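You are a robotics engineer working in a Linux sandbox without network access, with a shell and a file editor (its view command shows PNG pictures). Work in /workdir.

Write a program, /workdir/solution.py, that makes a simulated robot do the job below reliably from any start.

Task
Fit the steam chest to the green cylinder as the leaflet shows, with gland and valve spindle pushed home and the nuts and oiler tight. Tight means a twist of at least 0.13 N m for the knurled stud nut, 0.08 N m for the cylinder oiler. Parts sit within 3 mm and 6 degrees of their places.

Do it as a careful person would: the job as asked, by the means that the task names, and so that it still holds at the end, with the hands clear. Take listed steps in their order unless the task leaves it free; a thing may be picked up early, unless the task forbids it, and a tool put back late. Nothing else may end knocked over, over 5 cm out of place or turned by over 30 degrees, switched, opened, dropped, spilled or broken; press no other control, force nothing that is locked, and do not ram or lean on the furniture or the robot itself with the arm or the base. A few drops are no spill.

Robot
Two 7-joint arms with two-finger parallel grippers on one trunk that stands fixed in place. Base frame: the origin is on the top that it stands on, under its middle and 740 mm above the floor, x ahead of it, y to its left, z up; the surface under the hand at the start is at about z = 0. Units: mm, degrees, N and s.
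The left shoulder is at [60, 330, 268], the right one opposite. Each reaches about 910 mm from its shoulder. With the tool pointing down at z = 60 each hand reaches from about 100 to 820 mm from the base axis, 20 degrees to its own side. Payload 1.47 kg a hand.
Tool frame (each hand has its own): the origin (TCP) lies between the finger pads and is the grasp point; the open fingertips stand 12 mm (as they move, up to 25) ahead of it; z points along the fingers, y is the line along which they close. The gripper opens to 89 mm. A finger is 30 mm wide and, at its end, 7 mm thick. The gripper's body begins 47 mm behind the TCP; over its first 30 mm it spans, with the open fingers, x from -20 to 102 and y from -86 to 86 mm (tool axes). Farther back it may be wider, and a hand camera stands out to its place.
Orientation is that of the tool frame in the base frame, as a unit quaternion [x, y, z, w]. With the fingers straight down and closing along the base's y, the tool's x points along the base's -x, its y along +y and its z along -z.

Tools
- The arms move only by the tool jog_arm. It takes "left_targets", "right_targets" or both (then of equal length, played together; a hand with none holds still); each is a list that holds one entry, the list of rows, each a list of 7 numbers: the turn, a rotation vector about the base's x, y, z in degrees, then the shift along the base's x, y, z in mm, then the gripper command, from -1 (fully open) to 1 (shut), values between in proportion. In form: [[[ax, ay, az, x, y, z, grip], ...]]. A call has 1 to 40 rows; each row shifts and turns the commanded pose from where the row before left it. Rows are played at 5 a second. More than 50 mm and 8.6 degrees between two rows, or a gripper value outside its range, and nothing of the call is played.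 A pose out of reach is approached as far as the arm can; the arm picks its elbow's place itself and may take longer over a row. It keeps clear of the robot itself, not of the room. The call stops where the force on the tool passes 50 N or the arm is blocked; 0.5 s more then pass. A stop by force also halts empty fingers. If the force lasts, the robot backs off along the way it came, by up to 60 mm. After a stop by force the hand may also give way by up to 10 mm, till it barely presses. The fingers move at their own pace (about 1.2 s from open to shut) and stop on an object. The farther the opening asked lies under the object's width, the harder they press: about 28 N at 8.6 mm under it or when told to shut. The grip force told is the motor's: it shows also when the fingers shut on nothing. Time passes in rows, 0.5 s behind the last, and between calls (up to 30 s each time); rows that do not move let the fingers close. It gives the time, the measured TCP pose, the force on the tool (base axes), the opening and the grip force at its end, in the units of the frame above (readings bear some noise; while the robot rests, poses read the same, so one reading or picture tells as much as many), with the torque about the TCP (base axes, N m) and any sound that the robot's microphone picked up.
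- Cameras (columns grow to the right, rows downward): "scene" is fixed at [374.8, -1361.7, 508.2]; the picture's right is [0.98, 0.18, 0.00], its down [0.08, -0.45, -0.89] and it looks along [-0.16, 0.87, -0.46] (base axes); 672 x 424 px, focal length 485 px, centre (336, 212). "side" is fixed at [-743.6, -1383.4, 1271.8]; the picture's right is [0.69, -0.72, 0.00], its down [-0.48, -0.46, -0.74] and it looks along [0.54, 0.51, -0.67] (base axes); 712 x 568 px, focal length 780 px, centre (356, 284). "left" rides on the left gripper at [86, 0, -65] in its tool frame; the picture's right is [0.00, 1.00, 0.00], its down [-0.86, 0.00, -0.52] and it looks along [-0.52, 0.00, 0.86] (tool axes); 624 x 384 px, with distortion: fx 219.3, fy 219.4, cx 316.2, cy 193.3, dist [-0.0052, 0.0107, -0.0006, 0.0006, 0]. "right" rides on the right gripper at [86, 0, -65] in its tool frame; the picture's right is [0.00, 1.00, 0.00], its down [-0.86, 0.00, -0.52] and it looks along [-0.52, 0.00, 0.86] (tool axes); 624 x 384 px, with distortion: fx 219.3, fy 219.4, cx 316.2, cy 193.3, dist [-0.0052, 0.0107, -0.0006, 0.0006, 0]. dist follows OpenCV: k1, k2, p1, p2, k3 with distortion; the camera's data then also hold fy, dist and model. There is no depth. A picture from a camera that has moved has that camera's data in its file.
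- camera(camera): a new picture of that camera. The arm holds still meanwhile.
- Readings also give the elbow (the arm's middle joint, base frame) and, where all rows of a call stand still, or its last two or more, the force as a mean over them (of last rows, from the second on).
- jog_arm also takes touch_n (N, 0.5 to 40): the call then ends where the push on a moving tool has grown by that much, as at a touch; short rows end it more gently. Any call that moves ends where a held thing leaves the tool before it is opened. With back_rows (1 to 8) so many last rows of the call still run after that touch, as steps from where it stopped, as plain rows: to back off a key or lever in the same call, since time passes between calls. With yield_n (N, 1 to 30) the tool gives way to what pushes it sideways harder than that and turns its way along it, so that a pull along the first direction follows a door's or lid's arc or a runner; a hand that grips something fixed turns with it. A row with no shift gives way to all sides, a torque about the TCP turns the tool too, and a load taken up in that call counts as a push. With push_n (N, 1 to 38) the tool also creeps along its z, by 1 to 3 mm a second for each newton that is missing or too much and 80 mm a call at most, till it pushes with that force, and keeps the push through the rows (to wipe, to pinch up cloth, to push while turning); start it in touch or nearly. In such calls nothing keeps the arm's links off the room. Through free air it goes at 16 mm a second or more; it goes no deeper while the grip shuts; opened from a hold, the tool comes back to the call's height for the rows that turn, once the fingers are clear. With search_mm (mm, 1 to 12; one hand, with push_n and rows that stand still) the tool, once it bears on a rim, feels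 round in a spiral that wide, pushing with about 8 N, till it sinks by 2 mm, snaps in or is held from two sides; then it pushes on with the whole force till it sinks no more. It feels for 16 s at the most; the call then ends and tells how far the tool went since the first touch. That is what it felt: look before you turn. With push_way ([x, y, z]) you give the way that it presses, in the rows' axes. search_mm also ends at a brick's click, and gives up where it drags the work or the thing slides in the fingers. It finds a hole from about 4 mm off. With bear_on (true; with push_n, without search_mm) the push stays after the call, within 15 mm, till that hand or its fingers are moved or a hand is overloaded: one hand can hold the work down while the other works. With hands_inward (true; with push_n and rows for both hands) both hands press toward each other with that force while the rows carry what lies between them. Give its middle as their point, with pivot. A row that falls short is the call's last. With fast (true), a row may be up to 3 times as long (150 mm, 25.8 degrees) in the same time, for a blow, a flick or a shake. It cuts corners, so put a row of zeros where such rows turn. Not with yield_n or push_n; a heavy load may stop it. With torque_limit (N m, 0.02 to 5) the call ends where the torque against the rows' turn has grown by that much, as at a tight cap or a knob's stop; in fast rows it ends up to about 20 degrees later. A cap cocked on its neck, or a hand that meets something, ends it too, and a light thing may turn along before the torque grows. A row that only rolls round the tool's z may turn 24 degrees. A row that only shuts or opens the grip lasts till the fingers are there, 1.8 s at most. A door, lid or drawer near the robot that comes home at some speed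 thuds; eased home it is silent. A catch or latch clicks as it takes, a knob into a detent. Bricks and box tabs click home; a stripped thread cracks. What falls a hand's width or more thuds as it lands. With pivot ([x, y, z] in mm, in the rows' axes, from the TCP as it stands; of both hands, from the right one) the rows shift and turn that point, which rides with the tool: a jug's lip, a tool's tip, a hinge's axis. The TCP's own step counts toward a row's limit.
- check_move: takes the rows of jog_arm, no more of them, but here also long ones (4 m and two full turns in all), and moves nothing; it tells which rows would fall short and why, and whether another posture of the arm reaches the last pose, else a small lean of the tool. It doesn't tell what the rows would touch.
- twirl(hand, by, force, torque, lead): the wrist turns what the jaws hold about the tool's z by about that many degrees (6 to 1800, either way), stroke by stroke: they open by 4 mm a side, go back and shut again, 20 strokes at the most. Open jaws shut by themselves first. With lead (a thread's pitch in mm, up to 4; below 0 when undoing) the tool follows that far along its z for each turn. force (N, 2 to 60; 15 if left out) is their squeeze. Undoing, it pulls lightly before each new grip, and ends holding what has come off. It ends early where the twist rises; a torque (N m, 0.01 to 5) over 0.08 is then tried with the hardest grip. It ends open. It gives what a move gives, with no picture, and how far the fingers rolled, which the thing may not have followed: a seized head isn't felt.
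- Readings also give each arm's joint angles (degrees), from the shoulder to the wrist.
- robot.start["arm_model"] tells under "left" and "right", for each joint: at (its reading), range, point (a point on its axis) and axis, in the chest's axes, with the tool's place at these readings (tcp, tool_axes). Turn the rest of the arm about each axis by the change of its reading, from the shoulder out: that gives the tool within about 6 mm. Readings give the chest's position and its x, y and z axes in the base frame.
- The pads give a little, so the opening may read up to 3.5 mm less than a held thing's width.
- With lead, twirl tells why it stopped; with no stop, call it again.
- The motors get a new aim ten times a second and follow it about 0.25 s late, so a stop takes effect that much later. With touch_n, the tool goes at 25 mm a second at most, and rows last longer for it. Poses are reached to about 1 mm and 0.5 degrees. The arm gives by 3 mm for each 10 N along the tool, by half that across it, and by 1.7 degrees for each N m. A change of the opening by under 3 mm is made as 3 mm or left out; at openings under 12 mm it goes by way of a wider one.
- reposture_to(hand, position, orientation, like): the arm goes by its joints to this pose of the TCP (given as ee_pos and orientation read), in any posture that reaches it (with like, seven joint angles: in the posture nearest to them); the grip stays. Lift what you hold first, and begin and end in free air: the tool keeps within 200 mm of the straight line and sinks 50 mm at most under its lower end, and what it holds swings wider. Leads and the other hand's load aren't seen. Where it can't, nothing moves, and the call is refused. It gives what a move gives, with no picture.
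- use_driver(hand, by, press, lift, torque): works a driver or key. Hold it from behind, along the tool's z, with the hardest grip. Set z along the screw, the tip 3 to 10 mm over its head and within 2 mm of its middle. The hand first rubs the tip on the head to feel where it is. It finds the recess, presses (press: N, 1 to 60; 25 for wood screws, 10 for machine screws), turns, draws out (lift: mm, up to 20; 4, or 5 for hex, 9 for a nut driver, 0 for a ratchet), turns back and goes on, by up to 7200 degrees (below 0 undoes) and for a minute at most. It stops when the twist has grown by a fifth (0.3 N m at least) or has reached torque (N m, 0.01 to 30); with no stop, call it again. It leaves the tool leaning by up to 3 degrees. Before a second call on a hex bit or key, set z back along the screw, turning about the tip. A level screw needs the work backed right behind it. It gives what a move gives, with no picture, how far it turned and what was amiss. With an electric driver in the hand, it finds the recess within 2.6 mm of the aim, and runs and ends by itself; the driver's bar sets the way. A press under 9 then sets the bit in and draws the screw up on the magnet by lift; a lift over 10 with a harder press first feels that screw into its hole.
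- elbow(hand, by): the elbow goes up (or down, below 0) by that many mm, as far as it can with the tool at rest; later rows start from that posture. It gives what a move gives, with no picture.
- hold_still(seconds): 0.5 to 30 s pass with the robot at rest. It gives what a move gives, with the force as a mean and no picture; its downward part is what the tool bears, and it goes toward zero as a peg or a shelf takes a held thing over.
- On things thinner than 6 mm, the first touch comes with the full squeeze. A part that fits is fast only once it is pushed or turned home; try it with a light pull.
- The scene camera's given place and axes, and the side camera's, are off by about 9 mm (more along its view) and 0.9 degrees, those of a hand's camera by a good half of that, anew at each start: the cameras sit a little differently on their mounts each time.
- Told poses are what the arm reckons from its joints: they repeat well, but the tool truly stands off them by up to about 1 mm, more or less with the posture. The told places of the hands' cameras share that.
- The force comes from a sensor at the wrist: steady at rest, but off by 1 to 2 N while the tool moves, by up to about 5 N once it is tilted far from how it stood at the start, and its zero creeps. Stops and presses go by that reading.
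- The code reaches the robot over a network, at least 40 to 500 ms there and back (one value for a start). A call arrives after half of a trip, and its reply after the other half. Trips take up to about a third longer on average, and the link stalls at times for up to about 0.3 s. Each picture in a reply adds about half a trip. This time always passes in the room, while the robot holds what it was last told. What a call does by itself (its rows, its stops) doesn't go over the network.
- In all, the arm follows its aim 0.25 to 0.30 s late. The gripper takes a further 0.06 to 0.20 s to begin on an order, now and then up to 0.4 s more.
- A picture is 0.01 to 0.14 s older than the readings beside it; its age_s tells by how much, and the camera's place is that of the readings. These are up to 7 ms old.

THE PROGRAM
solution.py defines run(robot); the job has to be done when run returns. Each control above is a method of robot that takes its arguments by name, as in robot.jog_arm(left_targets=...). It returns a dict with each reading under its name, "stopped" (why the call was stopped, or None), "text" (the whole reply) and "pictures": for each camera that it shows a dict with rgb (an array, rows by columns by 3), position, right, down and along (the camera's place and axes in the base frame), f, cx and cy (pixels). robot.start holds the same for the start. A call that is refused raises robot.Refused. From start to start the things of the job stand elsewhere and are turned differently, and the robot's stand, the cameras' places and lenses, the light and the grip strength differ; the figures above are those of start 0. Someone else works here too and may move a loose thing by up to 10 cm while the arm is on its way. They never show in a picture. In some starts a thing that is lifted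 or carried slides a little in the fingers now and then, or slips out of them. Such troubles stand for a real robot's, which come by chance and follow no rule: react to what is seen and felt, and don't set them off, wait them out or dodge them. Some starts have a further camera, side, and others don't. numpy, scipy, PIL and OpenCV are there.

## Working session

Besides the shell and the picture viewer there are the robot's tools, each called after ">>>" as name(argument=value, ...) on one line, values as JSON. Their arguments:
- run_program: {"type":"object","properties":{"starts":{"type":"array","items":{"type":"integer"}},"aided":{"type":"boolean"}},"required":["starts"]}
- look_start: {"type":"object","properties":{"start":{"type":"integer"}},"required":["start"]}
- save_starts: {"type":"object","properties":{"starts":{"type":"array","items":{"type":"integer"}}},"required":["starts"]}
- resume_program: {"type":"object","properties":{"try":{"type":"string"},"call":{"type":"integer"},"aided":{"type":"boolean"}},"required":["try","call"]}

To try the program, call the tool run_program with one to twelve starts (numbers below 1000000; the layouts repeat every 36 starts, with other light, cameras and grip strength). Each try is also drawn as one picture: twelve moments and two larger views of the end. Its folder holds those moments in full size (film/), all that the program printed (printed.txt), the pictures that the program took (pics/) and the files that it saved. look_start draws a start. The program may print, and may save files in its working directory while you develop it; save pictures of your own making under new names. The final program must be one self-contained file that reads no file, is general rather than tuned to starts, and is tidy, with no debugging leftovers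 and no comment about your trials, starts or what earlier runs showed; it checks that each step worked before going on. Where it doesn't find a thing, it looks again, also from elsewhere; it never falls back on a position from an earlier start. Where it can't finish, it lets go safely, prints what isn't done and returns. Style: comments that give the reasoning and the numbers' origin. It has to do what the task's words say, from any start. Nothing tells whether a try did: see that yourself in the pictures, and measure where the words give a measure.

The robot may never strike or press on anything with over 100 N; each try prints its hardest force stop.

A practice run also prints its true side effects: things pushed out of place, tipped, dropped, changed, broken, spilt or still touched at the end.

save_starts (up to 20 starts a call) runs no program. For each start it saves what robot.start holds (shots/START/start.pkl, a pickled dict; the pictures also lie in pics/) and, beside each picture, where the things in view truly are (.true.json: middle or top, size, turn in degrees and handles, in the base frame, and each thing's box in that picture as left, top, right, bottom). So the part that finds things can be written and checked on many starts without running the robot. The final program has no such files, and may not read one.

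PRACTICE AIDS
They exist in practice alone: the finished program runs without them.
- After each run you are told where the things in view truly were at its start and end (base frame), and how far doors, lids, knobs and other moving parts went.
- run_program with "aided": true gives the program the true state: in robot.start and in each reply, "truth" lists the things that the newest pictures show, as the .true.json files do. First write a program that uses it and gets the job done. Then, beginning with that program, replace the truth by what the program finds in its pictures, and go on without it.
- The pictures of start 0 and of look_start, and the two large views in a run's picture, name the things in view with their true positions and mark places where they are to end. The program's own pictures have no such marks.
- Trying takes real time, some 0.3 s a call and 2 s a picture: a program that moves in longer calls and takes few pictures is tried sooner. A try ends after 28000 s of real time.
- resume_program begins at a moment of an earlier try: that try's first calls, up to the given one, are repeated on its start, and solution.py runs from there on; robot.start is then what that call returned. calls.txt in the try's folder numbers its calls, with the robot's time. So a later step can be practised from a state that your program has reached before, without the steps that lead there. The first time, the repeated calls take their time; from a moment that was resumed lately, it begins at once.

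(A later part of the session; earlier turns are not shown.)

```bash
    for side,d in zip(('left','right'),st['arms']):
        a=Arm.__new__(Arm); a.__dict__.update(d); a.robot=robot; a.side=side; a.holding=a.in_hand=None; job.arms.append(a)
    r=robot.hold_still(seconds=.5)
    for a in job.arms: a.reply=r
    job.left,job.right=job.arms; job.columns=[Thing("column", pose(foot * (1, 1, 0))) for foot in (job.left.shoulder, job.right.shoulder, ORIGIN)]
    job.cylinder=Thing('cylinder',st['cyl']); job.parts=[]
    for k,p,s in st['parts']: t=Thing(k,p); t.seat=s; job.parts.append(t)
    job.stands={(job.parts[i] if i is not None else n):Thing(k,p) for n,(i,k,p) in enumerate(st['stands'])}; job.heights=np.kron(st['heights'],np.ones((5,5))).astype(np.float32); job.bore_known=st['bore']
    return job
def run(robot):
    global SPY
    SPY=spy=Spy(robot); first=0
    if STATE:
        import zlib; st=pickle.loads(zlib.decompress(base64.b64decode(STATE))); job=restore(spy,st); first=st['k']
    else: job=Job(spy)
    spy.arms={a.side:a for a in job.arms}; spy.job=job
    try:
        for k,(name,f,*args) in list(enumerate(job.steps()))[first:LAST]:
            if k: dump(job,k,spy)
            spy.note('=====',k,name,'cpu %.0f real %.0f'%(_time.process_time(),_time.time()-spy.t0)); f(*args)
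        for a in job.arms: job.park(a)
        print('done',round(spy.clock),'s; real',round(_time.time()-spy.t0),'cpu',round(_time.process_time()))
    except Exception as e:
        spy.note(traceback.format_exc()); print('FAIL',k,name,repr(e),round(spy.clock))
E
sed -i "s/if j: d\['things'\]=.*/if j and j.cylinder: d['things']=[(t.kind,t.pose,t.seat) for t in [j.cylinder]+j.parts]/" dev/shim.py
cat > dev/b.sh <<'E'
#!/bin/bash
# b.sh [last step] [state file]
cd /workdir
{ cat src/*.py dev/shim.py; echo "LAST=${1:-99}"; if [ -n "$2" ]; then python -c "
import zlib,base64,sys; print('STATE=',base64.b64encode(zlib.compress(open('$2','rb').read())))"; else echo "STATE=None"; fi; cat dev/run.py; } > solution.py
python -c "import ast;ast.parse(open('solution.py').read())" && wc -l solution.py
E
chmod +x dev/b.sh; dev/b.sh
cat > dev/q8.py <<'E'
from lib import *
import lay
class FR:
    def __init__(s,st): s.start=st
S={'gasket':any_yaw(pose(78*Z),180),'valve':any_yaw(pose(78*Z),180),'chest':[pose(80*Z)],'gland':[pose((48,0,93),roll=r) for r in range(0,360,60)],'spindle':[pose((62,0,93),roll=r) for r in range(0,360,60)],'cover':any_yaw(pose(108*Z),180),'nut':any_yaw(pose((40,21.5,116)),30),'oiler':any_yaw(pose(124*Z),30)}
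for s in map(int,sys.argv[1:]):
    job=Job(FR(pickle.load(open(f'/workdir/shots/{s}/start.pkl','rb')))); T=[x for x in map(from_truth,lay.things(s)) if x]
    c=[t for t in T if t.kind=='cylinder']
    if not c: continue
    job.cylinder=c[0]; job.parts=[t for t in T if t.kind!='cylinder']; out=[]
    for p in job.parts: job.now_lies(p,p.pose)
    for a in job.arms: a.parked=True
    for kind in S:
        for p in job.loose(kind):
            t0=time.time(); goals=[(job.cylinder.pose@x,0) for x in S[kind]]; pl=next(plans(job.arms,p,goals,job.ground(p,True),kind in('nut','oiler')),None); tag=''
            if pl is None:
                got={}
                def fake(part,places,screwed=False): got['p']=next(plans(job.arms,part,places,job.ground(part,True)),None); got['c']=[c for a,c in places if got['p'] and a is got['p'].goal]; raise Setback
                job.pick_up=fake
                try: job.rearrange(p,goals,kind in('nut','oiler'))
                except Setback: pass
                pl=got['p']; tag='RE%s'%got['c']
            if pl is None: out.append(f'{kind} NONE'); continue
            tip=apply(pl.grip,tip_reach(pl.width)*Z)
            out.append(f"{kind[:4]}{tag} {pl.arm.side[0]} l{attitude(p.pose@pl.grip)[1]:.0f}/{attitude(pl.goal@pl.grip)[1]:.0f} tip{tip.round().astype(int)} g{(pl.opening-pl.width)/2:.0f}"+(f" up{pl.lift:.1f}" if pl.lift else '')+(f" {time.time()-t0:.0f}s" if time.time()-t0>1 else ''))
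            if kind in('gasket','valve','chest','gland','spindle','cover') and p is job.loose(kind)[-1]: p.seat=S[kind][0]; p.pose=job.cylinder.pose@p.seat
    print(s,'; '.join(out))
E
cd dev; python q8.py 5 2 18 21
```

```text
1871 solution.py
5 gask r l-10/-10 tip[-1  0 -4] g7 up8.0; gask l l0/0 tip[ 0  0 -3] g7 up4.5; valv r l0/0 tip[0 0 6] g7; ches l l0/0 tip[-2  0  8] g7; glan r l0/0 tip[19  0 -4] g7; spin r l20/20 tip[17  0 -8] g7; cove r l0/0 tip[0 0 2] g7; nut r l0/0 tip[0 0 2] g7; nut l l0/0 tip[0 0 2] g7; nut l l0/0 tip[0 0 2] g7; nut l l0/0 tip[0 0 2] g7; oileRE[0] r l30/-56 tip[ 2  0 15] g7 9s
2 gask r l0/0 tip[ 0  0 -3] g7 up4.5; gask r l0/0 tip[ 0  0 -3] g7 up4.5; valv r l0/0 tip[0 0 6] g7; ches l l0/0 tip[-2  0  8] g7; glan r l0/0 tip[19  0 -4] g7; spin r l20/20 tip[17  0 -8] g7; cove r l0/0 tip[0 0 2] g7; nutRE[0] r l-55/-55 tip[ 8  5 15] g7 76s; nut r l0/0 tip[0 0 2] g7; nut r l0/0 tip[0 0 2] g7; nut r l0/0 tip[0 0 2] g7; oileRE[0] r l30/-56 tip[ 2  0 15] g7 6s
18 gask l l0/0 tip[ 0  0 -3] g7 up4.5 1s; gask l l0/0 tip[ 0  0 -3] g7 up4.5; valv l l0/0 tip[0 0 6] g7; ches r l0/0 tip[2 0 8] g7 1s; glan r l0/0 tip[19  0 -4] g7; spin l l20/20 tip[17  0 -8] g7; cove l l-20/-20 tip[8 0 6] g7 5s; nut r l0/0 tip[0 0 2] g7; nut r l0/0 tip[0 0 2] g7; nut l l0/0 tip[0 0 2] g7; nut l l0/0 tip[0 0 2] g7; oileRE[np.int64(200)] l l0/0 tip[ 4  0 23] g7 29s
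21 gask l l0/0 tip[ 0  0 -3] g7 up4.5; gask r l0/0 tip[ 0  0 -3] g7 up4.5; valv r l0/0 tip[0 0 6] g7; ches r l0/0 tip[-2  0  8] g7; glan r l0/0 tip[19  0 -4] g7; spin r l20/20 tip[17  0 -8] g7; cove r l0/0 tip[0 0 2] g7; nut l l0/0 tip[0 0 2] g7 1s; nut r l0/0 tip[0 0 2] g7; nut r l0/0 tip[0 0 2] g7 1s; nut l l0/0 tip[0 0 2] g7; oileRE[0] r l30/-56 tip[ 2  0 15] g7 8s
```

```bash
cd /workdir && ls && wc -l src/*.py dev/* 2>/dev/null | tail -40 && cat src/a_shapes.py src/b_edges.py
```

```text
dev
pics
runs
shots
solution.py
src
start0
    21 dev/n2.py
    10 dev/n3.py
    36 dev/n4.py
     5 dev/pk2png.py
     5 dev/q1.py
    23 dev/q2.py
     9 dev/q3.py
    55 dev/q4.py
     9 dev/q5.py
    10 dev/q6.py
    14 dev/q7.py
    27 dev/q8.py
    35 dev/run.py
    46 dev/shim.py
     7 dev/t10.py
    13 dev/t11.py
    17 dev/t12.py
    21 dev/t13.py
    13 dev/t14.py
    26 dev/t15.py
    26 dev/t16.py
    14 dev/t17.py
    20 dev/t18.py
    23 dev/t19.py
    23 dev/t20.py
    20 dev/t21.py
    10 dev/t22.py
     7 dev/t24.py
    14 dev/t25.py
     7 dev/t26.py
    20 dev/t27.py
    16 dev/t28.py
     8 dev/t29.py
    13 dev/t30.py
    11 dev/t31.py
    25 dev/t32.py
     9 dev/t33.py
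    36 dev/t34.py
    27 dev/t9.py
  3265 total
"""Fit the steam chest to the green cylinder, as the leaflet shows.

Leaflet order: gasket, slide valve, chest (bore on the piston rod's side), gland, valve
spindle, second gasket, cover, four nuts, oiler.

Everything is found with the two hand cameras. Colour proposes where a part lies; its edges,
matched to a model of the part, give its pose. Units are mm, degrees, N and N m.
"""
import collections
import functools
import heapq
import itertools

import cv2
import numpy as np
from scipy.ndimage import map_coordinates
from scipy.spatial import ConvexHull
from scipy.spatial.transform import Rotation

# ------------------------------------------------------------------------------------------
# Poses, as 4 x 4 matrices
# ------------------------------------------------------------------------------------------
X, Y, Z = np.eye(3)
inv = np.linalg.inv
norm = np.linalg.norm


def rigid(rotation, xyz):
    m = np.eye(4)
    m[:3, :3], m[:3, 3] = rotation, xyz
    return m


def turn(degrees):
    """The rotation matrix of a rotation vector."""
    return cv2.Rodrigues(np.radians(np.asarray(degrees, float)))[0]


def pose(xyz=(0, 0, 0), yaw=0, pitch=0, roll=0):
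    return rigid(turn(yaw * Z) @ turn(pitch * Y) @ turn(roll * X), xyz)


def apply(m, points):
    return np.asarray(points, float) @ m[:3, :3].T + m[:3, 3]


def moved(m, shift=(0, 0, 0), degrees=(0, 0, 0)):
    """A pose shifted, and turned about its own origin, both in the base's axes."""
    return rigid(turn(degrees) @ m[:3, :3], m[:3, 3] + shift)


def difference(a, b):
    """The shift and the rotation vector that take pose a to pose b."""
    rotation = Rotation.from_matrix(b[:3, :3] @ a[:3, :3].T)
    return b[:3, 3] - a[:3, 3], rotation.as_rotvec(degrees=True)


def angle_between(a, b):
    return np.degrees(np.arccos(np.clip(a @ b / (norm(a) * norm(b)), -1, 1)))


def heading(vector):
    return np.degrees(np.arctan2(vector[1], vector[0]))


def wrap(degrees):
    return (degrees + 180) % 360 - 180


def unit(vectors):
    return vectors / np.maximum(norm(vectors, axis=-1, keepdims=True), 1e-9)


# ------------------------------------------------------------------------------------------
# Shapes
# ------------------------------------------------------------------------------------------
class Shape:
    """A thing's geometry: convex solids (what it fills, hides and looks like, listed from
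    the bottom up), sharp edges, and turned surfaces, whose outline depends on the viewer."""

    def __init__(self):
        self.solids = []                # (colour, corners, bounding planes)
        self.edges = np.zeros((0, 6))   # a point on an edge, and the edge's direction there
        self.turned = np.zeros((0, 8))  # a point on an axis, the axis, the radius, its slope

    def solid(self, colour, corners):
        corners = np.array(corners, float)
        planes = np.unique(ConvexHull(corners).equations.round(5), axis=0)
        self.solids.append((colour, corners, planes))

    def box(self, colour, xs, ys, zs):
        self.solid(colour, list(itertools.product(xs, ys, zs)))

    def frame(self, colour, outer, inner, zs):
        """A plate with a window; outer and inner are half lengths and half widths."""
        for s in (-1, 1):
            self.box(colour, (-outer[0], outer[0]), (s * inner[1], s * outer[1]), zs)
            self.box(colour, (s * inner[0], s * outer[0]), (-inner[1], inner[1]), zs)

    @staticmethod
    def spokes(axis, count):
        a = 2 * np.pi * np.arange(count)[:, None] / count
        return np.cos(a) * Y + np.sin(a) * np.cross(axis, Y)

    def lathe(self, colour, origin, axis, profile, sides=12, outlined=True):
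        """A turned solid about x or z; the profile lists (place along the axis, radius)."""
        for (s0, r0), (s1, r1) in zip(profile, profile[1:]):
            self.solid(colour, np.vstack([origin + s * axis + r * self.spokes(axis, sides)
                                          for s, r in ((s0, r0), (s1, r1))]))
            if outlined:
                rows = [[*(origin + (s0 + (s1 - s0) * t) * axis), *axis, r0 + (r1 - r0) * t,
                         (r1 - r0) / (s1 - s0)] for t in self.stations(s1 - s0, 2.5)]
                self.turned = np.vstack([self.turned, rows])

    @staticmethod
    def stations(length, spacing):
        count = max(1, int(abs(length) / spacing))
        return (np.arange(count) + 0.5) / count

    def line(self, a, b, spacing=2.5):
        a, b = np.array(a, float), np.array(b, float)
        rows = [[*(a + (b - a) * t), *unit(b - a)] for t in self.stations(norm(b - a), spacing)]
        self.edges = np.vstack([self.edges, rows])

    def rectangle(self, centre, a, b, corner=1.0, spacing=4):
        """A level outline of half sizes a and b, less its rounded corners."""
        x, y, z = centre
        for s in (-1, 1):
            self.line((x - a + corner, y + s * b, z), (x + a - corner, y + s * b, z), spacing)
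            self.line((x + s * a, y - b + corner, z), (x + s * a, y + b - corner, z), spacing)

    def circle(self, centre, axis, radius, count=12):
        out = self.spokes(axis, count)
        self.edges = np.vstack([self.edges, np.c_[centre + radius * out, np.cross(axis, out)]])

    def corners(self):
        return np.vstack([corners for _, corners, _ in self.solids])

    def spans(self):
        """Each solid's rows in corners."""
        ends = np.cumsum([0] + [len(corners) for _, corners, _ in self.solids])
        return [slice(a, b) for a, b in zip(ends, ends[1:])]

    def middle(self):
        return (self.corners.min(0) + self.corners.max(0)) / 2

    def radius(self):
        return norm(self.corners - self.middle, axis=1).max()

    def skin(self):
        """Points along the solids' edges and diagonals, 4 mm apart (more on long ones)."""
        points = [self.corners]
        for _, corners, _ in self.solids:
            pairs = {pair for face in ConvexHull(corners).simplices
                     for pair in itertools.combinations(sorted(face), 2)}
            for a, b in (corners[list(pair)] for pair in pairs):
                t = self.stations(norm(b - a), max(4, norm(b - a) / 12))
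                points.append(a + (b - a) * t[:, None])
        return np.unique(np.vstack(points).round(1), axis=0)

    def outline(self, eye):
        """Points and directions of all edges, hidden or not, for a viewer at eye."""
        centre, axis = self.turned[:, :3], self.turned[:, 3:6]
        radius, slope = self.turned[:, 6:7], self.turned[:, 7:]
        along = ((eye - centre) * axis).sum(1, keepdims=True)
        across = eye - centre - along * axis
        # The line of sight grazes a cone where the cosine from the viewer's side is this.
        cosine = (radius + slope * along) / np.maximum(norm(across, axis=1, keepdims=True), 1e-6)
        grazed = np.abs(cosine[:, 0]) < 0.95
        sine = np.sqrt(np.maximum(1 - cosine ** 2, 0))
        rows = [self.edges]
        for s in (-1, 1):
            out = cosine * unit(across) + s * sine * np.cross(axis, unit(across))
            rows.append(np.c_[centre + radius * out, unit(axis + slope * out)][grazed])
        rows = np.vstack(rows)
        return rows[:, :3], rows[:, 3:]

    def hides(self, eye, points, grow):
        """Which points lie behind the shape, seen from eye, with the shape grown by grow."""
        hidden = np.zeros(len(points), bool)
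        for _, _, planes in self.solids:
            outside = planes[:, :3] @ eye + planes[:, 3] - grow
            rate = (points - eye) @ planes[:, :3].T
            rate[np.abs(rate) < 1e-9] = 1e-9
            crossing = -outside / rate
            enters = np.where(rate < 0, crossing, 0).max(1)
            leaves = np.where(rate > 0, crossing, 1).min(1)
            hidden |= np.maximum(enters, 0) < np.minimum(leaves, 1)
        return hidden


# The sizes below were measured in close pictures of the parts (where polished round ones look
# up to 1 mm thinner than they are). Each part's x is the way that the piston rod points once
# it is fitted, and its z is then up.
STUDS = [np.array([x, y, 0.0]) for x, y in ((40, 21.5), (-40, -21.5), (40, -21.5), (-40, 21.5))]
STUD_TOP = 130
PLATE = (48, 29)        # half length and half width of the gaskets, the chest and the cover
ORIGIN = np.zeros(3)
COLOURS = [None, "green", "steel", "brass", "copper", "bronze", "wood"]


def cylinder_shape():
    s = Shape()
    s.box("green", (-60, 60), (-50, 50), (0, 8))
    s.lathe("green", 45 * Z, X, [(-52, 32), (52, 32)], outlined=False)
    for end in (-1, 1):
        s.lathe(None, 45 * Z, X, [(52 * end, 30), (57 * end, 30)], outlined=False)
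    s.lathe("brass", 45 * Z, X, [(57, 8), (69, 8)], outlined=False)
    s.lathe("steel", 45 * Z, X, [(69, 4), (100, 4)])
    s.box("green", (-49, 49), (-30, 30), (45, 77))
    s.box("steel", (-49, 49), (-30, 30), (77, 78))
    s.rectangle((0, 0, 78), 49, 30, corner=4)
    for x, half in ((-11, 1.55), (0, 3.2), (11, 1.55)):      # the steam ports
        s.rectangle((x, 0, 78), half, 10, spacing=3)
    for stud in STUDS:
        s.lathe(None, stud, Z, [(78, 2.5), (STUD_TOP - 2, 2.5)], sides=8)
    return s


def plate_edges(s, z):
    s.rectangle((0, 0, z), *PLATE, corner=5)
    for stud in STUDS:
        s.circle(stud + z * Z, Z, 3.1, 8)


def gasket_shape():
    s = Shape()
    s.frame("copper", PLATE, (30.5, 15), (0, 2))
    plate_edges(s, 2)
    s.rectangle((0, 0, 2), 30.5, 15)
    return s


def valve_shape():
    s = Shape()
    s.box("bronze", (-15, 15), (-14, 14), (0, 11))
    for side in (-1, 1):
        s.box("bronze", (-15, 15), (4 * side, 14 * side), (11, 22))
        s.line((-13, 14 * side, 22), (13, 14 * side, 22))
        s.line((-11, 4 * side, 22), (11, 4 * side, 22))
        s.line((15 * side, -13, 0), (15 * side, 13, 0))
        s.line((-13, 14 * side, 0), (13, 14 * side, 0))
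        for end in (-15, 15):
            s.line((end, 7 * side, 22), (end, 13 * side, 22), 2)
            s.line((end, 14 * side, 2), (end, 14 * side, 20), 4)
    return s


def chest_shape():
    s = Shape()
    s.frame("green", PLATE, (32, 15), (0, 25))
    s.frame("steel", PLATE, (32, 15), (25, 26))
    plate_edges(s, 26)
    s.rectangle((0, 0, 26), 32, 15)
    return s


def gland_shape():
    """The origin is on the axis, at the shoulder between the spigot and the hexagon."""
    s = Shape()
    s.lathe("brass", ORIGIN, X, [(-12, 4.6), (-10, 5.6), (0, 5.6)])
    s.lathe("brass", ORIGIN, X, [(0, 11.5), (13.4, 11.5)], sides=6, outlined=False)
    corners = 11.5 * s.spokes(X, 6)
    for a, b in zip(corners, np.roll(corners, 1, 0)):
        s.line(a + X, a + 12.4 * X)
        s.line(a, b)
        s.line(a + 13.4 * X, b + 13.4 * X)
    s.circle(-12 * X, X, 4.6)
    s.circle(13.4 * X, X, 3.3)
    return s


def spindle_shape():
    """The origin is on the axis, where the rod meets the head."""
    s = Shape()
    s.lathe("steel", ORIGIN, X, [(-103, 0.6), (-97, 2.6), (0, 2.6)], sides=8)
    s.lathe("steel", ORIGIN, X, [(0, 7.3), (24, 7.3)])
    for x in (0, 24):
        s.circle(x * X, X, 7.3, 24)
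    s.circle(-103 * X, X, 0.6, 8)
    return s


def cover_shape():
    s = Shape()
    s.box("green", (-PLATE[0], PLATE[0]), (-PLATE[1], PLATE[1]), (0, 8))
    s.lathe("green", ORIGIN, Z, [(8, 10), (16, 10)], outlined=False)
    s.lathe("brass", ORIGIN, Z, [(16, 3), (25, 3)], sides=8)
    plate_edges(s, 8)
    return s


def nut_shape():
    s = Shape()
    s.lathe("brass", ORIGIN, Z, [(0, 8.8), (12, 8.8)], sides=16)
    s.circle(12 * Z, Z, 8.8, 32)
    s.circle(12 * Z, Z, 2.4, 12)
    return s


def oiler_shape():
    """The origin is at the end of the stem, which screws on to the cover's nipple."""
    s = Shape()
    s.lathe("brass", ORIGIN, Z, [(0, 6), (9.7, 6), (13.8, 11.8), (27, 11.8)])
    s.lathe("brass", ORIGIN, Z, [(27, 12.8), (31, 12.8), (34, 4)])
    s.lathe("brass", ORIGIN, Z, [(34, 2.5), (38, 2.5)], sides=8)
    for z, radius, count in ((0, 6, 16), (13.8, 11.8, 24), (31, 12.8, 24), (38, 2.5, 8)):
        s.circle(z * Z, Z, radius, count)
    return s


def rack_shape():
    """One gasket's half of the wooden rack, in that gasket's frame."""
    s = Shape()
    s.box("wood", (-38, 38), (-48, 48), (-20, -12))
    for side in (-1, 1):
        s.box("wood", (21 * side, 31 * side), (-48, 48), (-12, 0))
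    return s


def rest_shape():
    """The wooden rest, in the frame of the spindle that lies on it."""
    s = Shape()
    s.box("wood", (-93, 7), (-17.5, 17.5), (-25, -15))
    for x in (-78.5, -7.5):
        s.box("wood", (x - 3, x + 3), (-9, 9), (-15, 2))
    return s


def column_shape():
    """An arm's column, or the pole between the two. The hands come from ahead, so the room
    behind it is closed to them as well."""
    s = Shape()
    s.lathe(None, ORIGIN, Z, [(0, 52), (300, 52)], sides=16, outlined=False)
    s.box(None, (-250, 0), (-52, 52), (0, 300))
    return s


SHAPES = {"cylinder": cylinder_shape(), "gasket": gasket_shape(), "valve": valve_shape(),
          "chest": chest_shape(), "gland": gland_shape(), "spindle": spindle_shape(),
          "cover": cover_shape(), "nut": nut_shape(), "oiler": oiler_shape(),
          "rack": rack_shape(), "rest": rest_shape(), "column": column_shape()}

FULL_OPENING = 89


def tip_reach(opening):
    """How far the fingertips stand ahead of the TCP: they swing on 55 mm links, and are
    12 mm ahead when fully open and 25 mm at the most."""
    return np.sqrt(55 ** 2 - (opening / 2 - 9) ** 2) - 30


@functools.lru_cache(maxsize=None)
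def hand_shape(opening, whole=True):
    """The hand in its tool frame; unless whole, only what its own camera can see of it."""
    s = Shape()
    half, tip = opening / 2, tip_reach(opening)
    knuckle = (half + 55 - 0.14 * opening, -35 - 0.37 * opening)
    link = [(half, tip - 42), (half + 17, tip - 42), knuckle, (50, -95), (half / 2, -50)]
    for side in (-1, 1):
        s.box(None, (-15, 15), (side * half, side * (half + 7)), (tip - 42, tip))
        s.box(None, (-12, 12), (side * (half + 7), side * (half + 14)), (tip - 42, tip - 8))
        s.solid(None, [(x, side * y, z) for x in (-15, 15) for y, z in link])
< truncated lines 417-442 >
...ses from their edges
# ------------------------------------------------------------------------------------------
def camera_pose(picture):
    axes = np.array([picture["right"], picture["down"], picture["along"]], float).T
    return rigid(Rotation.from_matrix(axes).as_matrix(), picture["position"])


def ramp(values, zero, one):
    return np.clip((values - zero) / (one - zero), 0, 1)


class View:
    """A picture from a hand's camera. The arm's current correction of the camera's mount is
    applied whenever the view is used, so earlier views gain from a later calibration."""

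    def __init__(self, picture, arm):
        self.arm, self.rgb = arm, picture["rgb"]
        self.told = camera_pose(picture)
        self.tool = self.told @ inv(arm.told_mount)
        self.hand = Thing("hand", self.tool, hand_shape(round(arm.width), False))
        self.focal = np.array([picture["f"], picture.get("fy", picture["f"])], float)
        self.middle = np.array([picture["cx"], picture["cy"]], float)
        self.distortion = np.array(picture.get("dist", np.zeros(5)), float)
        self.size = np.array(self.rgb.shape[1::-1])

    @property
    def camera(self):
        return self.told @ self.arm.mount_error

    def project(self, points):
        """Pixels of points that are given in the camera's frame."""
        depth = np.maximum(points[..., 2], 1.0)
        x, y = np.clip(points[..., 0] / depth, -3, 3), np.clip(points[..., 1] / depth, -3, 3)
        k1, k2, p1, p2, k3 = self.distortion[:5]
        r = np.minimum(x * x + y * y, 3.5)      # the lens model holds to the picture's corner
        radial = 1 + r * (k1 + r * (k2 + r * k3))
        return np.stack([x * radial + 2 * p1 * x * y + p2 * (r + 2 * x * x),
                         y * radial + 2 * p2 * x * y + p1 * (r + 2 * y * y)],
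                        -1) * self.focal + self.middle

    def pixels(self, points):
        return self.project(apply(inv(self.camera), points))

    def inside(self, pixels, border=3):
        return ((pixels >= border) & (pixels < self.size - 1 - border)).all(-1)

    def rays(self, pixels):
        (fx, fy), (cx, cy) = self.focal, self.middle
        flat = cv2.undistortPoints(np.array(pixels, float).reshape(-1, 1, 2), np.array(
            [[fx, 0, cx], [0, fy, cy], [0, 0, 1]]), self.distortion)[:, 0]
        return np.c_[flat, np.ones(len(flat))] @ self.camera[:3, :3].T

    def on_level(self, pixel, z):
        ray, eye = self.rays(pixel)[0], self.camera[:3, 3]
        return eye + ray * (z - eye[2]) / min(ray[2], -1e-3)

    def channels(self):
        """Brightness and two colour differences. Colour counts more, since shadows and
        highlights make edges in brightness that are no edges of a part."""
        r, g, b = cv2.split(cv2.GaussianBlur(self.rgb.astype(np.float32), (0, 0), 0.6))
        return [(r + g + b) / 3, 1.2 * (r - b), 2 * g - r - b]

    def grain(self):
        """Each pixel's edge as a complex number: twice the angle of its normal, and a size
        that levels off at 1 for a clear edge."""
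        smooth = [cv2.GaussianBlur(c, (0, 0), 0.8) for c in self.channels]
        slopes = [cv2.Sobel(c, -1, 1, 0) / 8 + 1j * cv2.Sobel(c, -1, 0, 1) / 8 for c in smooth]
        energy = sum(np.abs(s) ** 2 for s in slopes)
        return sum(s * s for s in slopes) / (energy + 4 * np.sqrt(energy) + 4)

    def colours(self):
        """How much each pixel looks like each material, from 0 to 1. Colours are taken as
        ratios, and against the blue mat's, which cancels the light and the camera's cast."""
        r, g, b = cv2.split(np.log(cv2.GaussianBlur(self.rgb.astype(np.float32), (0, 0), 0.7) + 4))
        features = np.dstack([r - b, 2 * g - r - b, (r + g + b) / 3])
        samples = features[::3, ::3].reshape(-1, 3)
        blue = samples[(samples[:, 0] < -0.12) & (samples[:, 1] < 0.2)]
        if len(blue) > 0.05 * len(samples):
            mat = np.median(blue, 0)
            for _ in range(3):
                mat = np.median(samples[norm((samples - mat) * (1, 1, 0.2), axis=1) < 0.15], 0)
            self.arm.mat_colour = mat
        warmth, greenness, light = np.moveaxis(features - self.arm.mat_colour, -1, 0)
        hue = greenness / np.maximum(warmth, 0.2)
        green = ramp(greenness - 0.6 * warmth, 0.06, 0.18)
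        warm = ramp(warmth, 0.3, 0.5) * (1 - green)
        brown = warm * ramp(hue, 0.32, 0.2) * ramp(hue, -0.16, -0.06)
        return {"mat": ramp(np.hypot(warmth, 1.5 * greenness), 0.2, 0.1),
                "green": green,
                "steel": ramp(warmth, 0.08, 0.17) * ramp(light, -0.25, 0.1) * (1 - warm - green),
                "brass": np.maximum(warm * ramp(hue, 0.14, 0.26),
                                    ramp(light, 0.6, 0.9) * ramp(warmth, 0.35, 0.55)),
                "copper": warm * ramp(hue, -0.02, -0.1),
                "bronze": brown * ramp(warmth, 0.5, 0.8),
                "wood": brown}

    def paint(self, thing, canvas, corner=(0, 0), ink=None):
        """Draw a thing on a canvas whose first pixel is the picture's pixel at corner: in the
        given ink, or else each solid in the number of its colour."""
        world = apply(thing.pose, thing.shape.corners)
        pixels = (16 * (self.pixels(world) - corner)).astype(np.int32)
        parts = [(world[rows, 2].max().round(), i) for i, rows in enumerate(thing.shape.spans)]
        for _, i in sorted(parts):
            number = COLOURS.index(thing.shape.solids[i][0]) + 1 if ink is None else ink
            cv2.fillConvexPoly(canvas, cv2.convexHull(pixels[thing.shape.spans[i]]), number,
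                               shift=4)

    def unhidden(self, others=()):
        """The pixels that neither the hand nor one of the other things covers."""
        canvas = np.zeros(self.rgb.shape[:2], np.uint8)
        self.paint(self.hand, canvas, ink=1)
        canvas = cv2.dilate(canvas, np.ones((13, 9)))   # so near, 1 mm of error is 4 pixels
        for thing in others:
            if apply(inv(self.camera), thing.centre)[2] > 0:
                self.paint(thing, canvas, ink=1)
        return canvas == 0

    def shows(self, points, others=()):
        """Which points are in the picture, and behind neither the hand nor another thing."""
        shows = self.inside(self.pixels(points))
        for other, grow in [(self.hand, 1.0)] + [(other, 0.3) for other in others]:
            back = inv(other.pose)
            shows &= ~other.shape.hides(apply(back, self.camera[:3, 3]), apply(back, points), grow)
        return shows

    def visible_edges(self, thing, others=()):
        """Points and directions, in the thing's frame, of those of its edges that show."""
        eye = apply(inv(thing.pose), self.camera[:3, 3])
        points, ways = thing.shape.outline(eye)
        shows = ~thing.shape.hides(eye, points, -0.3) & self.shows(
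            apply(thing.pose, points), [other for other in others if other is not thing])
        return points[shows], ways[shows]

    def sample(self, colour, points):
        """How much the picture looks like a colour at those of the points that lie in it."""
        pixels = self.pixels(points)
        column, row = pixels[self.inside(pixels)].round().astype(int).T
        return self.colours[colour][row, column]

    def pixels_and_normals(self, at, points, ways):
        pixels = self.pixels(apply(at, points))
        along = unit(self.pixels(apply(at, points + 0.1 * ways)) - pixels)
        return pixels, along[:, ::-1] * (1, -1)

    def edges_near(self, pixels, normals, reach):
        """The offset of the clearest edge within reach along each normal, or NaN."""
        step = 0.25
        offsets = np.arange(-reach - 0.5, reach + 0.6, step)
        probe = pixels[:, None] + offsets[:, None] * normals[:, None]
        values = np.stack([map_coordinates(c, (probe[..., 1], probe[..., 0]), order=3,
                                           mode="nearest", prefilter=False)
                           for c in self.channels], -1)
        slope, offsets = norm(values[:, 4:] - values[:, :-4], axis=2), offsets[2:-2]
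        before, here, after = slope[:, :-2], slope[:, 1:-1], slope[:, 2:]
        peaks = (here >= before) & (here > after) & (here > 4)
        best = (peaks * here * np.exp(-(offsets[1:-1] / reach) ** 2)).argmax(1)
        i = np.arange(len(pixels))
        a, b, c = before[i, best], here[i, best], after[i, best]
        summit = offsets[best + 1] + step * 0.5 * (a - c) / np.minimum(a - 2 * b + c, -1e-6)
        return np.where(peaks[i, best], summit, np.nan)

    def support(self, thing, others=()):
        """The share of a thing's visible edges that the picture bears out within a pixel."""
        points, ways = self.visible_edges(thing, others)
        if len(points) < 8:
            return 0.0
        pixels, normals = self.pixels_and_normals(thing.pose, points, ways)
        column, row = pixels.round().astype(int).T
        aligned = (self.grain[row, column] * (normals @ (1, -1j)) ** 2).real > 0.15
        return float(np.mean(aligned & (np.abs(self.edges_near(pixels, normals, 2)) < 1)))

    def scan(self, thing, shifts, turns, others=()):
        """Try every shift with every turn (about the thing's middle, in the base's axes) and
        move the thing to where its edges lie best on the picture's. Returns that score."""
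        points, ways = self.visible_edges(thing, others)
        if len(points) < 8:
            return 0.0
        keep = np.linspace(0, len(points) - 1, min(len(points), 160)).astype(int)
        points, ways, shifts = points[keep], ways[keep], np.array(shifts, float)
        to_camera, centre, best = inv(self.camera), thing.centre, (-np.inf, None)
        for degrees in turns:
            at = rigid(turn(degrees), centre) @ pose(-centre) @ thing.pose
            normals = self.pixels_and_normals(at, points, ways)[1]
            pixels = self.project(apply(to_camera @ at, points)
                                  + (shifts @ to_camera[:3, :3].T)[:, None])
            column, row = np.moveaxis(np.clip(pixels + 0.5, 0, self.size - 1).astype(int), -1, 0)
            scores = (self.grain[row, column] * (normals @ (1, -1j)) ** 2).real.mean(1)
            if scores.max() > best[0]:
                best = scores.max(), moved(at, shifts[scores.argmax()])
        thing.pose = best[1]
        return float(best[0])


def lattice(*axes):
    """All sums of multiples of some directions; each is given as (direction, range, step)."""
    lines = [np.arange(-reach, reach + step / 2, step)[:, None] * way for way, reach, step in axes]
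    return np.array([sum(parts) for parts in itertools.product(*lines)])


def fit_edges(views, spreads, others=(), reaches=(3, 2, 1.5), mount_spread=None):
    """Move things until their edges lie on the pictures' edges.

    spreads gives for each thing how far it is expected to be off: three shifts and three
    turns in its own axes, or a matrix whose columns are such motions. A fitted part moves
    with the cylinder as well. With mount_spread the camera's mount is corrected too."""
    things = list(spreads)
    starts = [thing.pose for thing in things]
    motions = [np.diag(s) if np.ndim(s) == 1 else np.array(s) for s in spreads.values()]
    arm = views[0].arm
    if mount_spread is not None:
        starts.append(arm.mount_error)
        motions.append(np.diag(mount_spread))
    ends = np.cumsum([m.shape[1] for m in motions])
    everything = things + [o for o in others if o not in spreads]

    def place(x):
        steps = [motion @ part for motion, part in zip(motions, np.split(x, ends[:-1]))]
        poses = [start @ rigid(turn(step[3:]), step[:3]) for start, step in zip(starts, steps)]
        carried = np.eye(4)
        for thing, start, at in zip(things, starts, poses):
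            if thing.kind == "cylinder":
                carried = at @ inv(start)
            thing.pose = at if thing.seat is None else carried @ at
        if mount_spread is not None:
            arm.mount_error = poses[-1]

    def misses(x, matches):
        place(x)
        return np.concatenate([((view.pixels(apply(thing.pose, points)) - found) * normals).sum(1)
                               for view, thing, points, found, normals in matches])

    x = np.zeros(ends[-1])
    for reach in reaches:
        matches = []
        for view, thing in itertools.product(views, things):
            points, ways = view.visible_edges(thing, everything)
            pixels, normals = view.pixels_and_normals(thing.pose, points, ways)
            offsets = view.edges_near(pixels, normals, reach)
            ok = np.isfinite(offsets)
            matches.append((view, thing, points[ok],
                            pixels[ok] + offsets[ok, None] * normals[ok], normals[ok]))
        miss = misses(x, matches)
        slopes = np.array([(misses(x + 0.01 * e, matches) - miss) / 0.01
                           for e in np.eye(len(x))]).T
        step = np.zeros(len(x))
        for scale in reach * np.array([0.6, 0.4, 0.3, 0.25, 0.25, 0.25]):
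            # Neighbouring points share their errors, so each counts as if good to 0.7 pixels.
            weights = 1 / (1 + ((miss + slopes @ step) / scale) ** 2) / 0.7 ** 2
            step = -np.linalg.solve(slopes.T * weights @ slopes + np.eye(len(x)),
                                    slopes.T @ (weights * miss) + x)
        x += step
        place(x)


def calibrate(views, anchor):
    """Correct the camera's mount from views of one thing that lies level on the bench, taken
    with the wrist turned different ways. Returns how well the views then agree with it."""
    arm, rows, seen = views[0].arm, [], []
    guess = anchor.pose
    for view in views:
        copy = anchor.at(guess)
        # The mount is off by up to 15 mm, and so was the camera that found the thing.
        view.scan(copy, lattice((X, 28, 2), (Y, 28, 2), (Z, 16, 4)), lattice((Z, 4, 4)))
        fit_edges([view], {copy: [3, 3, 3, 1, 1, 3]}, reaches=(4, 3, 2, 1.5))
        if view.support(copy) > 0.5:
            # It seems to lie off its true place by the mount's shift, turned with the camera.
            rows.append(np.c_[np.eye(3)[:, :2], -view.camera[:3, :3]])
            seen.append((view, copy))
    if len(seen) < 3:
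        return 0.0
    seeming = np.concatenate([copy.centre - anchor.centre * Z for _, copy in seen])
    x = np.linalg.lstsq(np.vstack(rows), seeming, rcond=0.02)[0]
    arm.mount_error = arm.mount_error @ pose(x[2:])
    anchor.pose = moved(anchor.pose, (*(x[:2] - anchor.centre[:2]), 0),
                        difference(anchor.pose, seen[0][1].pose)[1] * Z)
    views = [view for view, _ in seen]
    fit_edges(views, {anchor: [3, 3, 0, 0, 0, 2]}, reaches=(5, 4, 3, 2, 1.5, 1.5),
              mount_spread=[5, 5, 5, 1, 1, 1])
    return min(view.support(anchor) for view in views)
```

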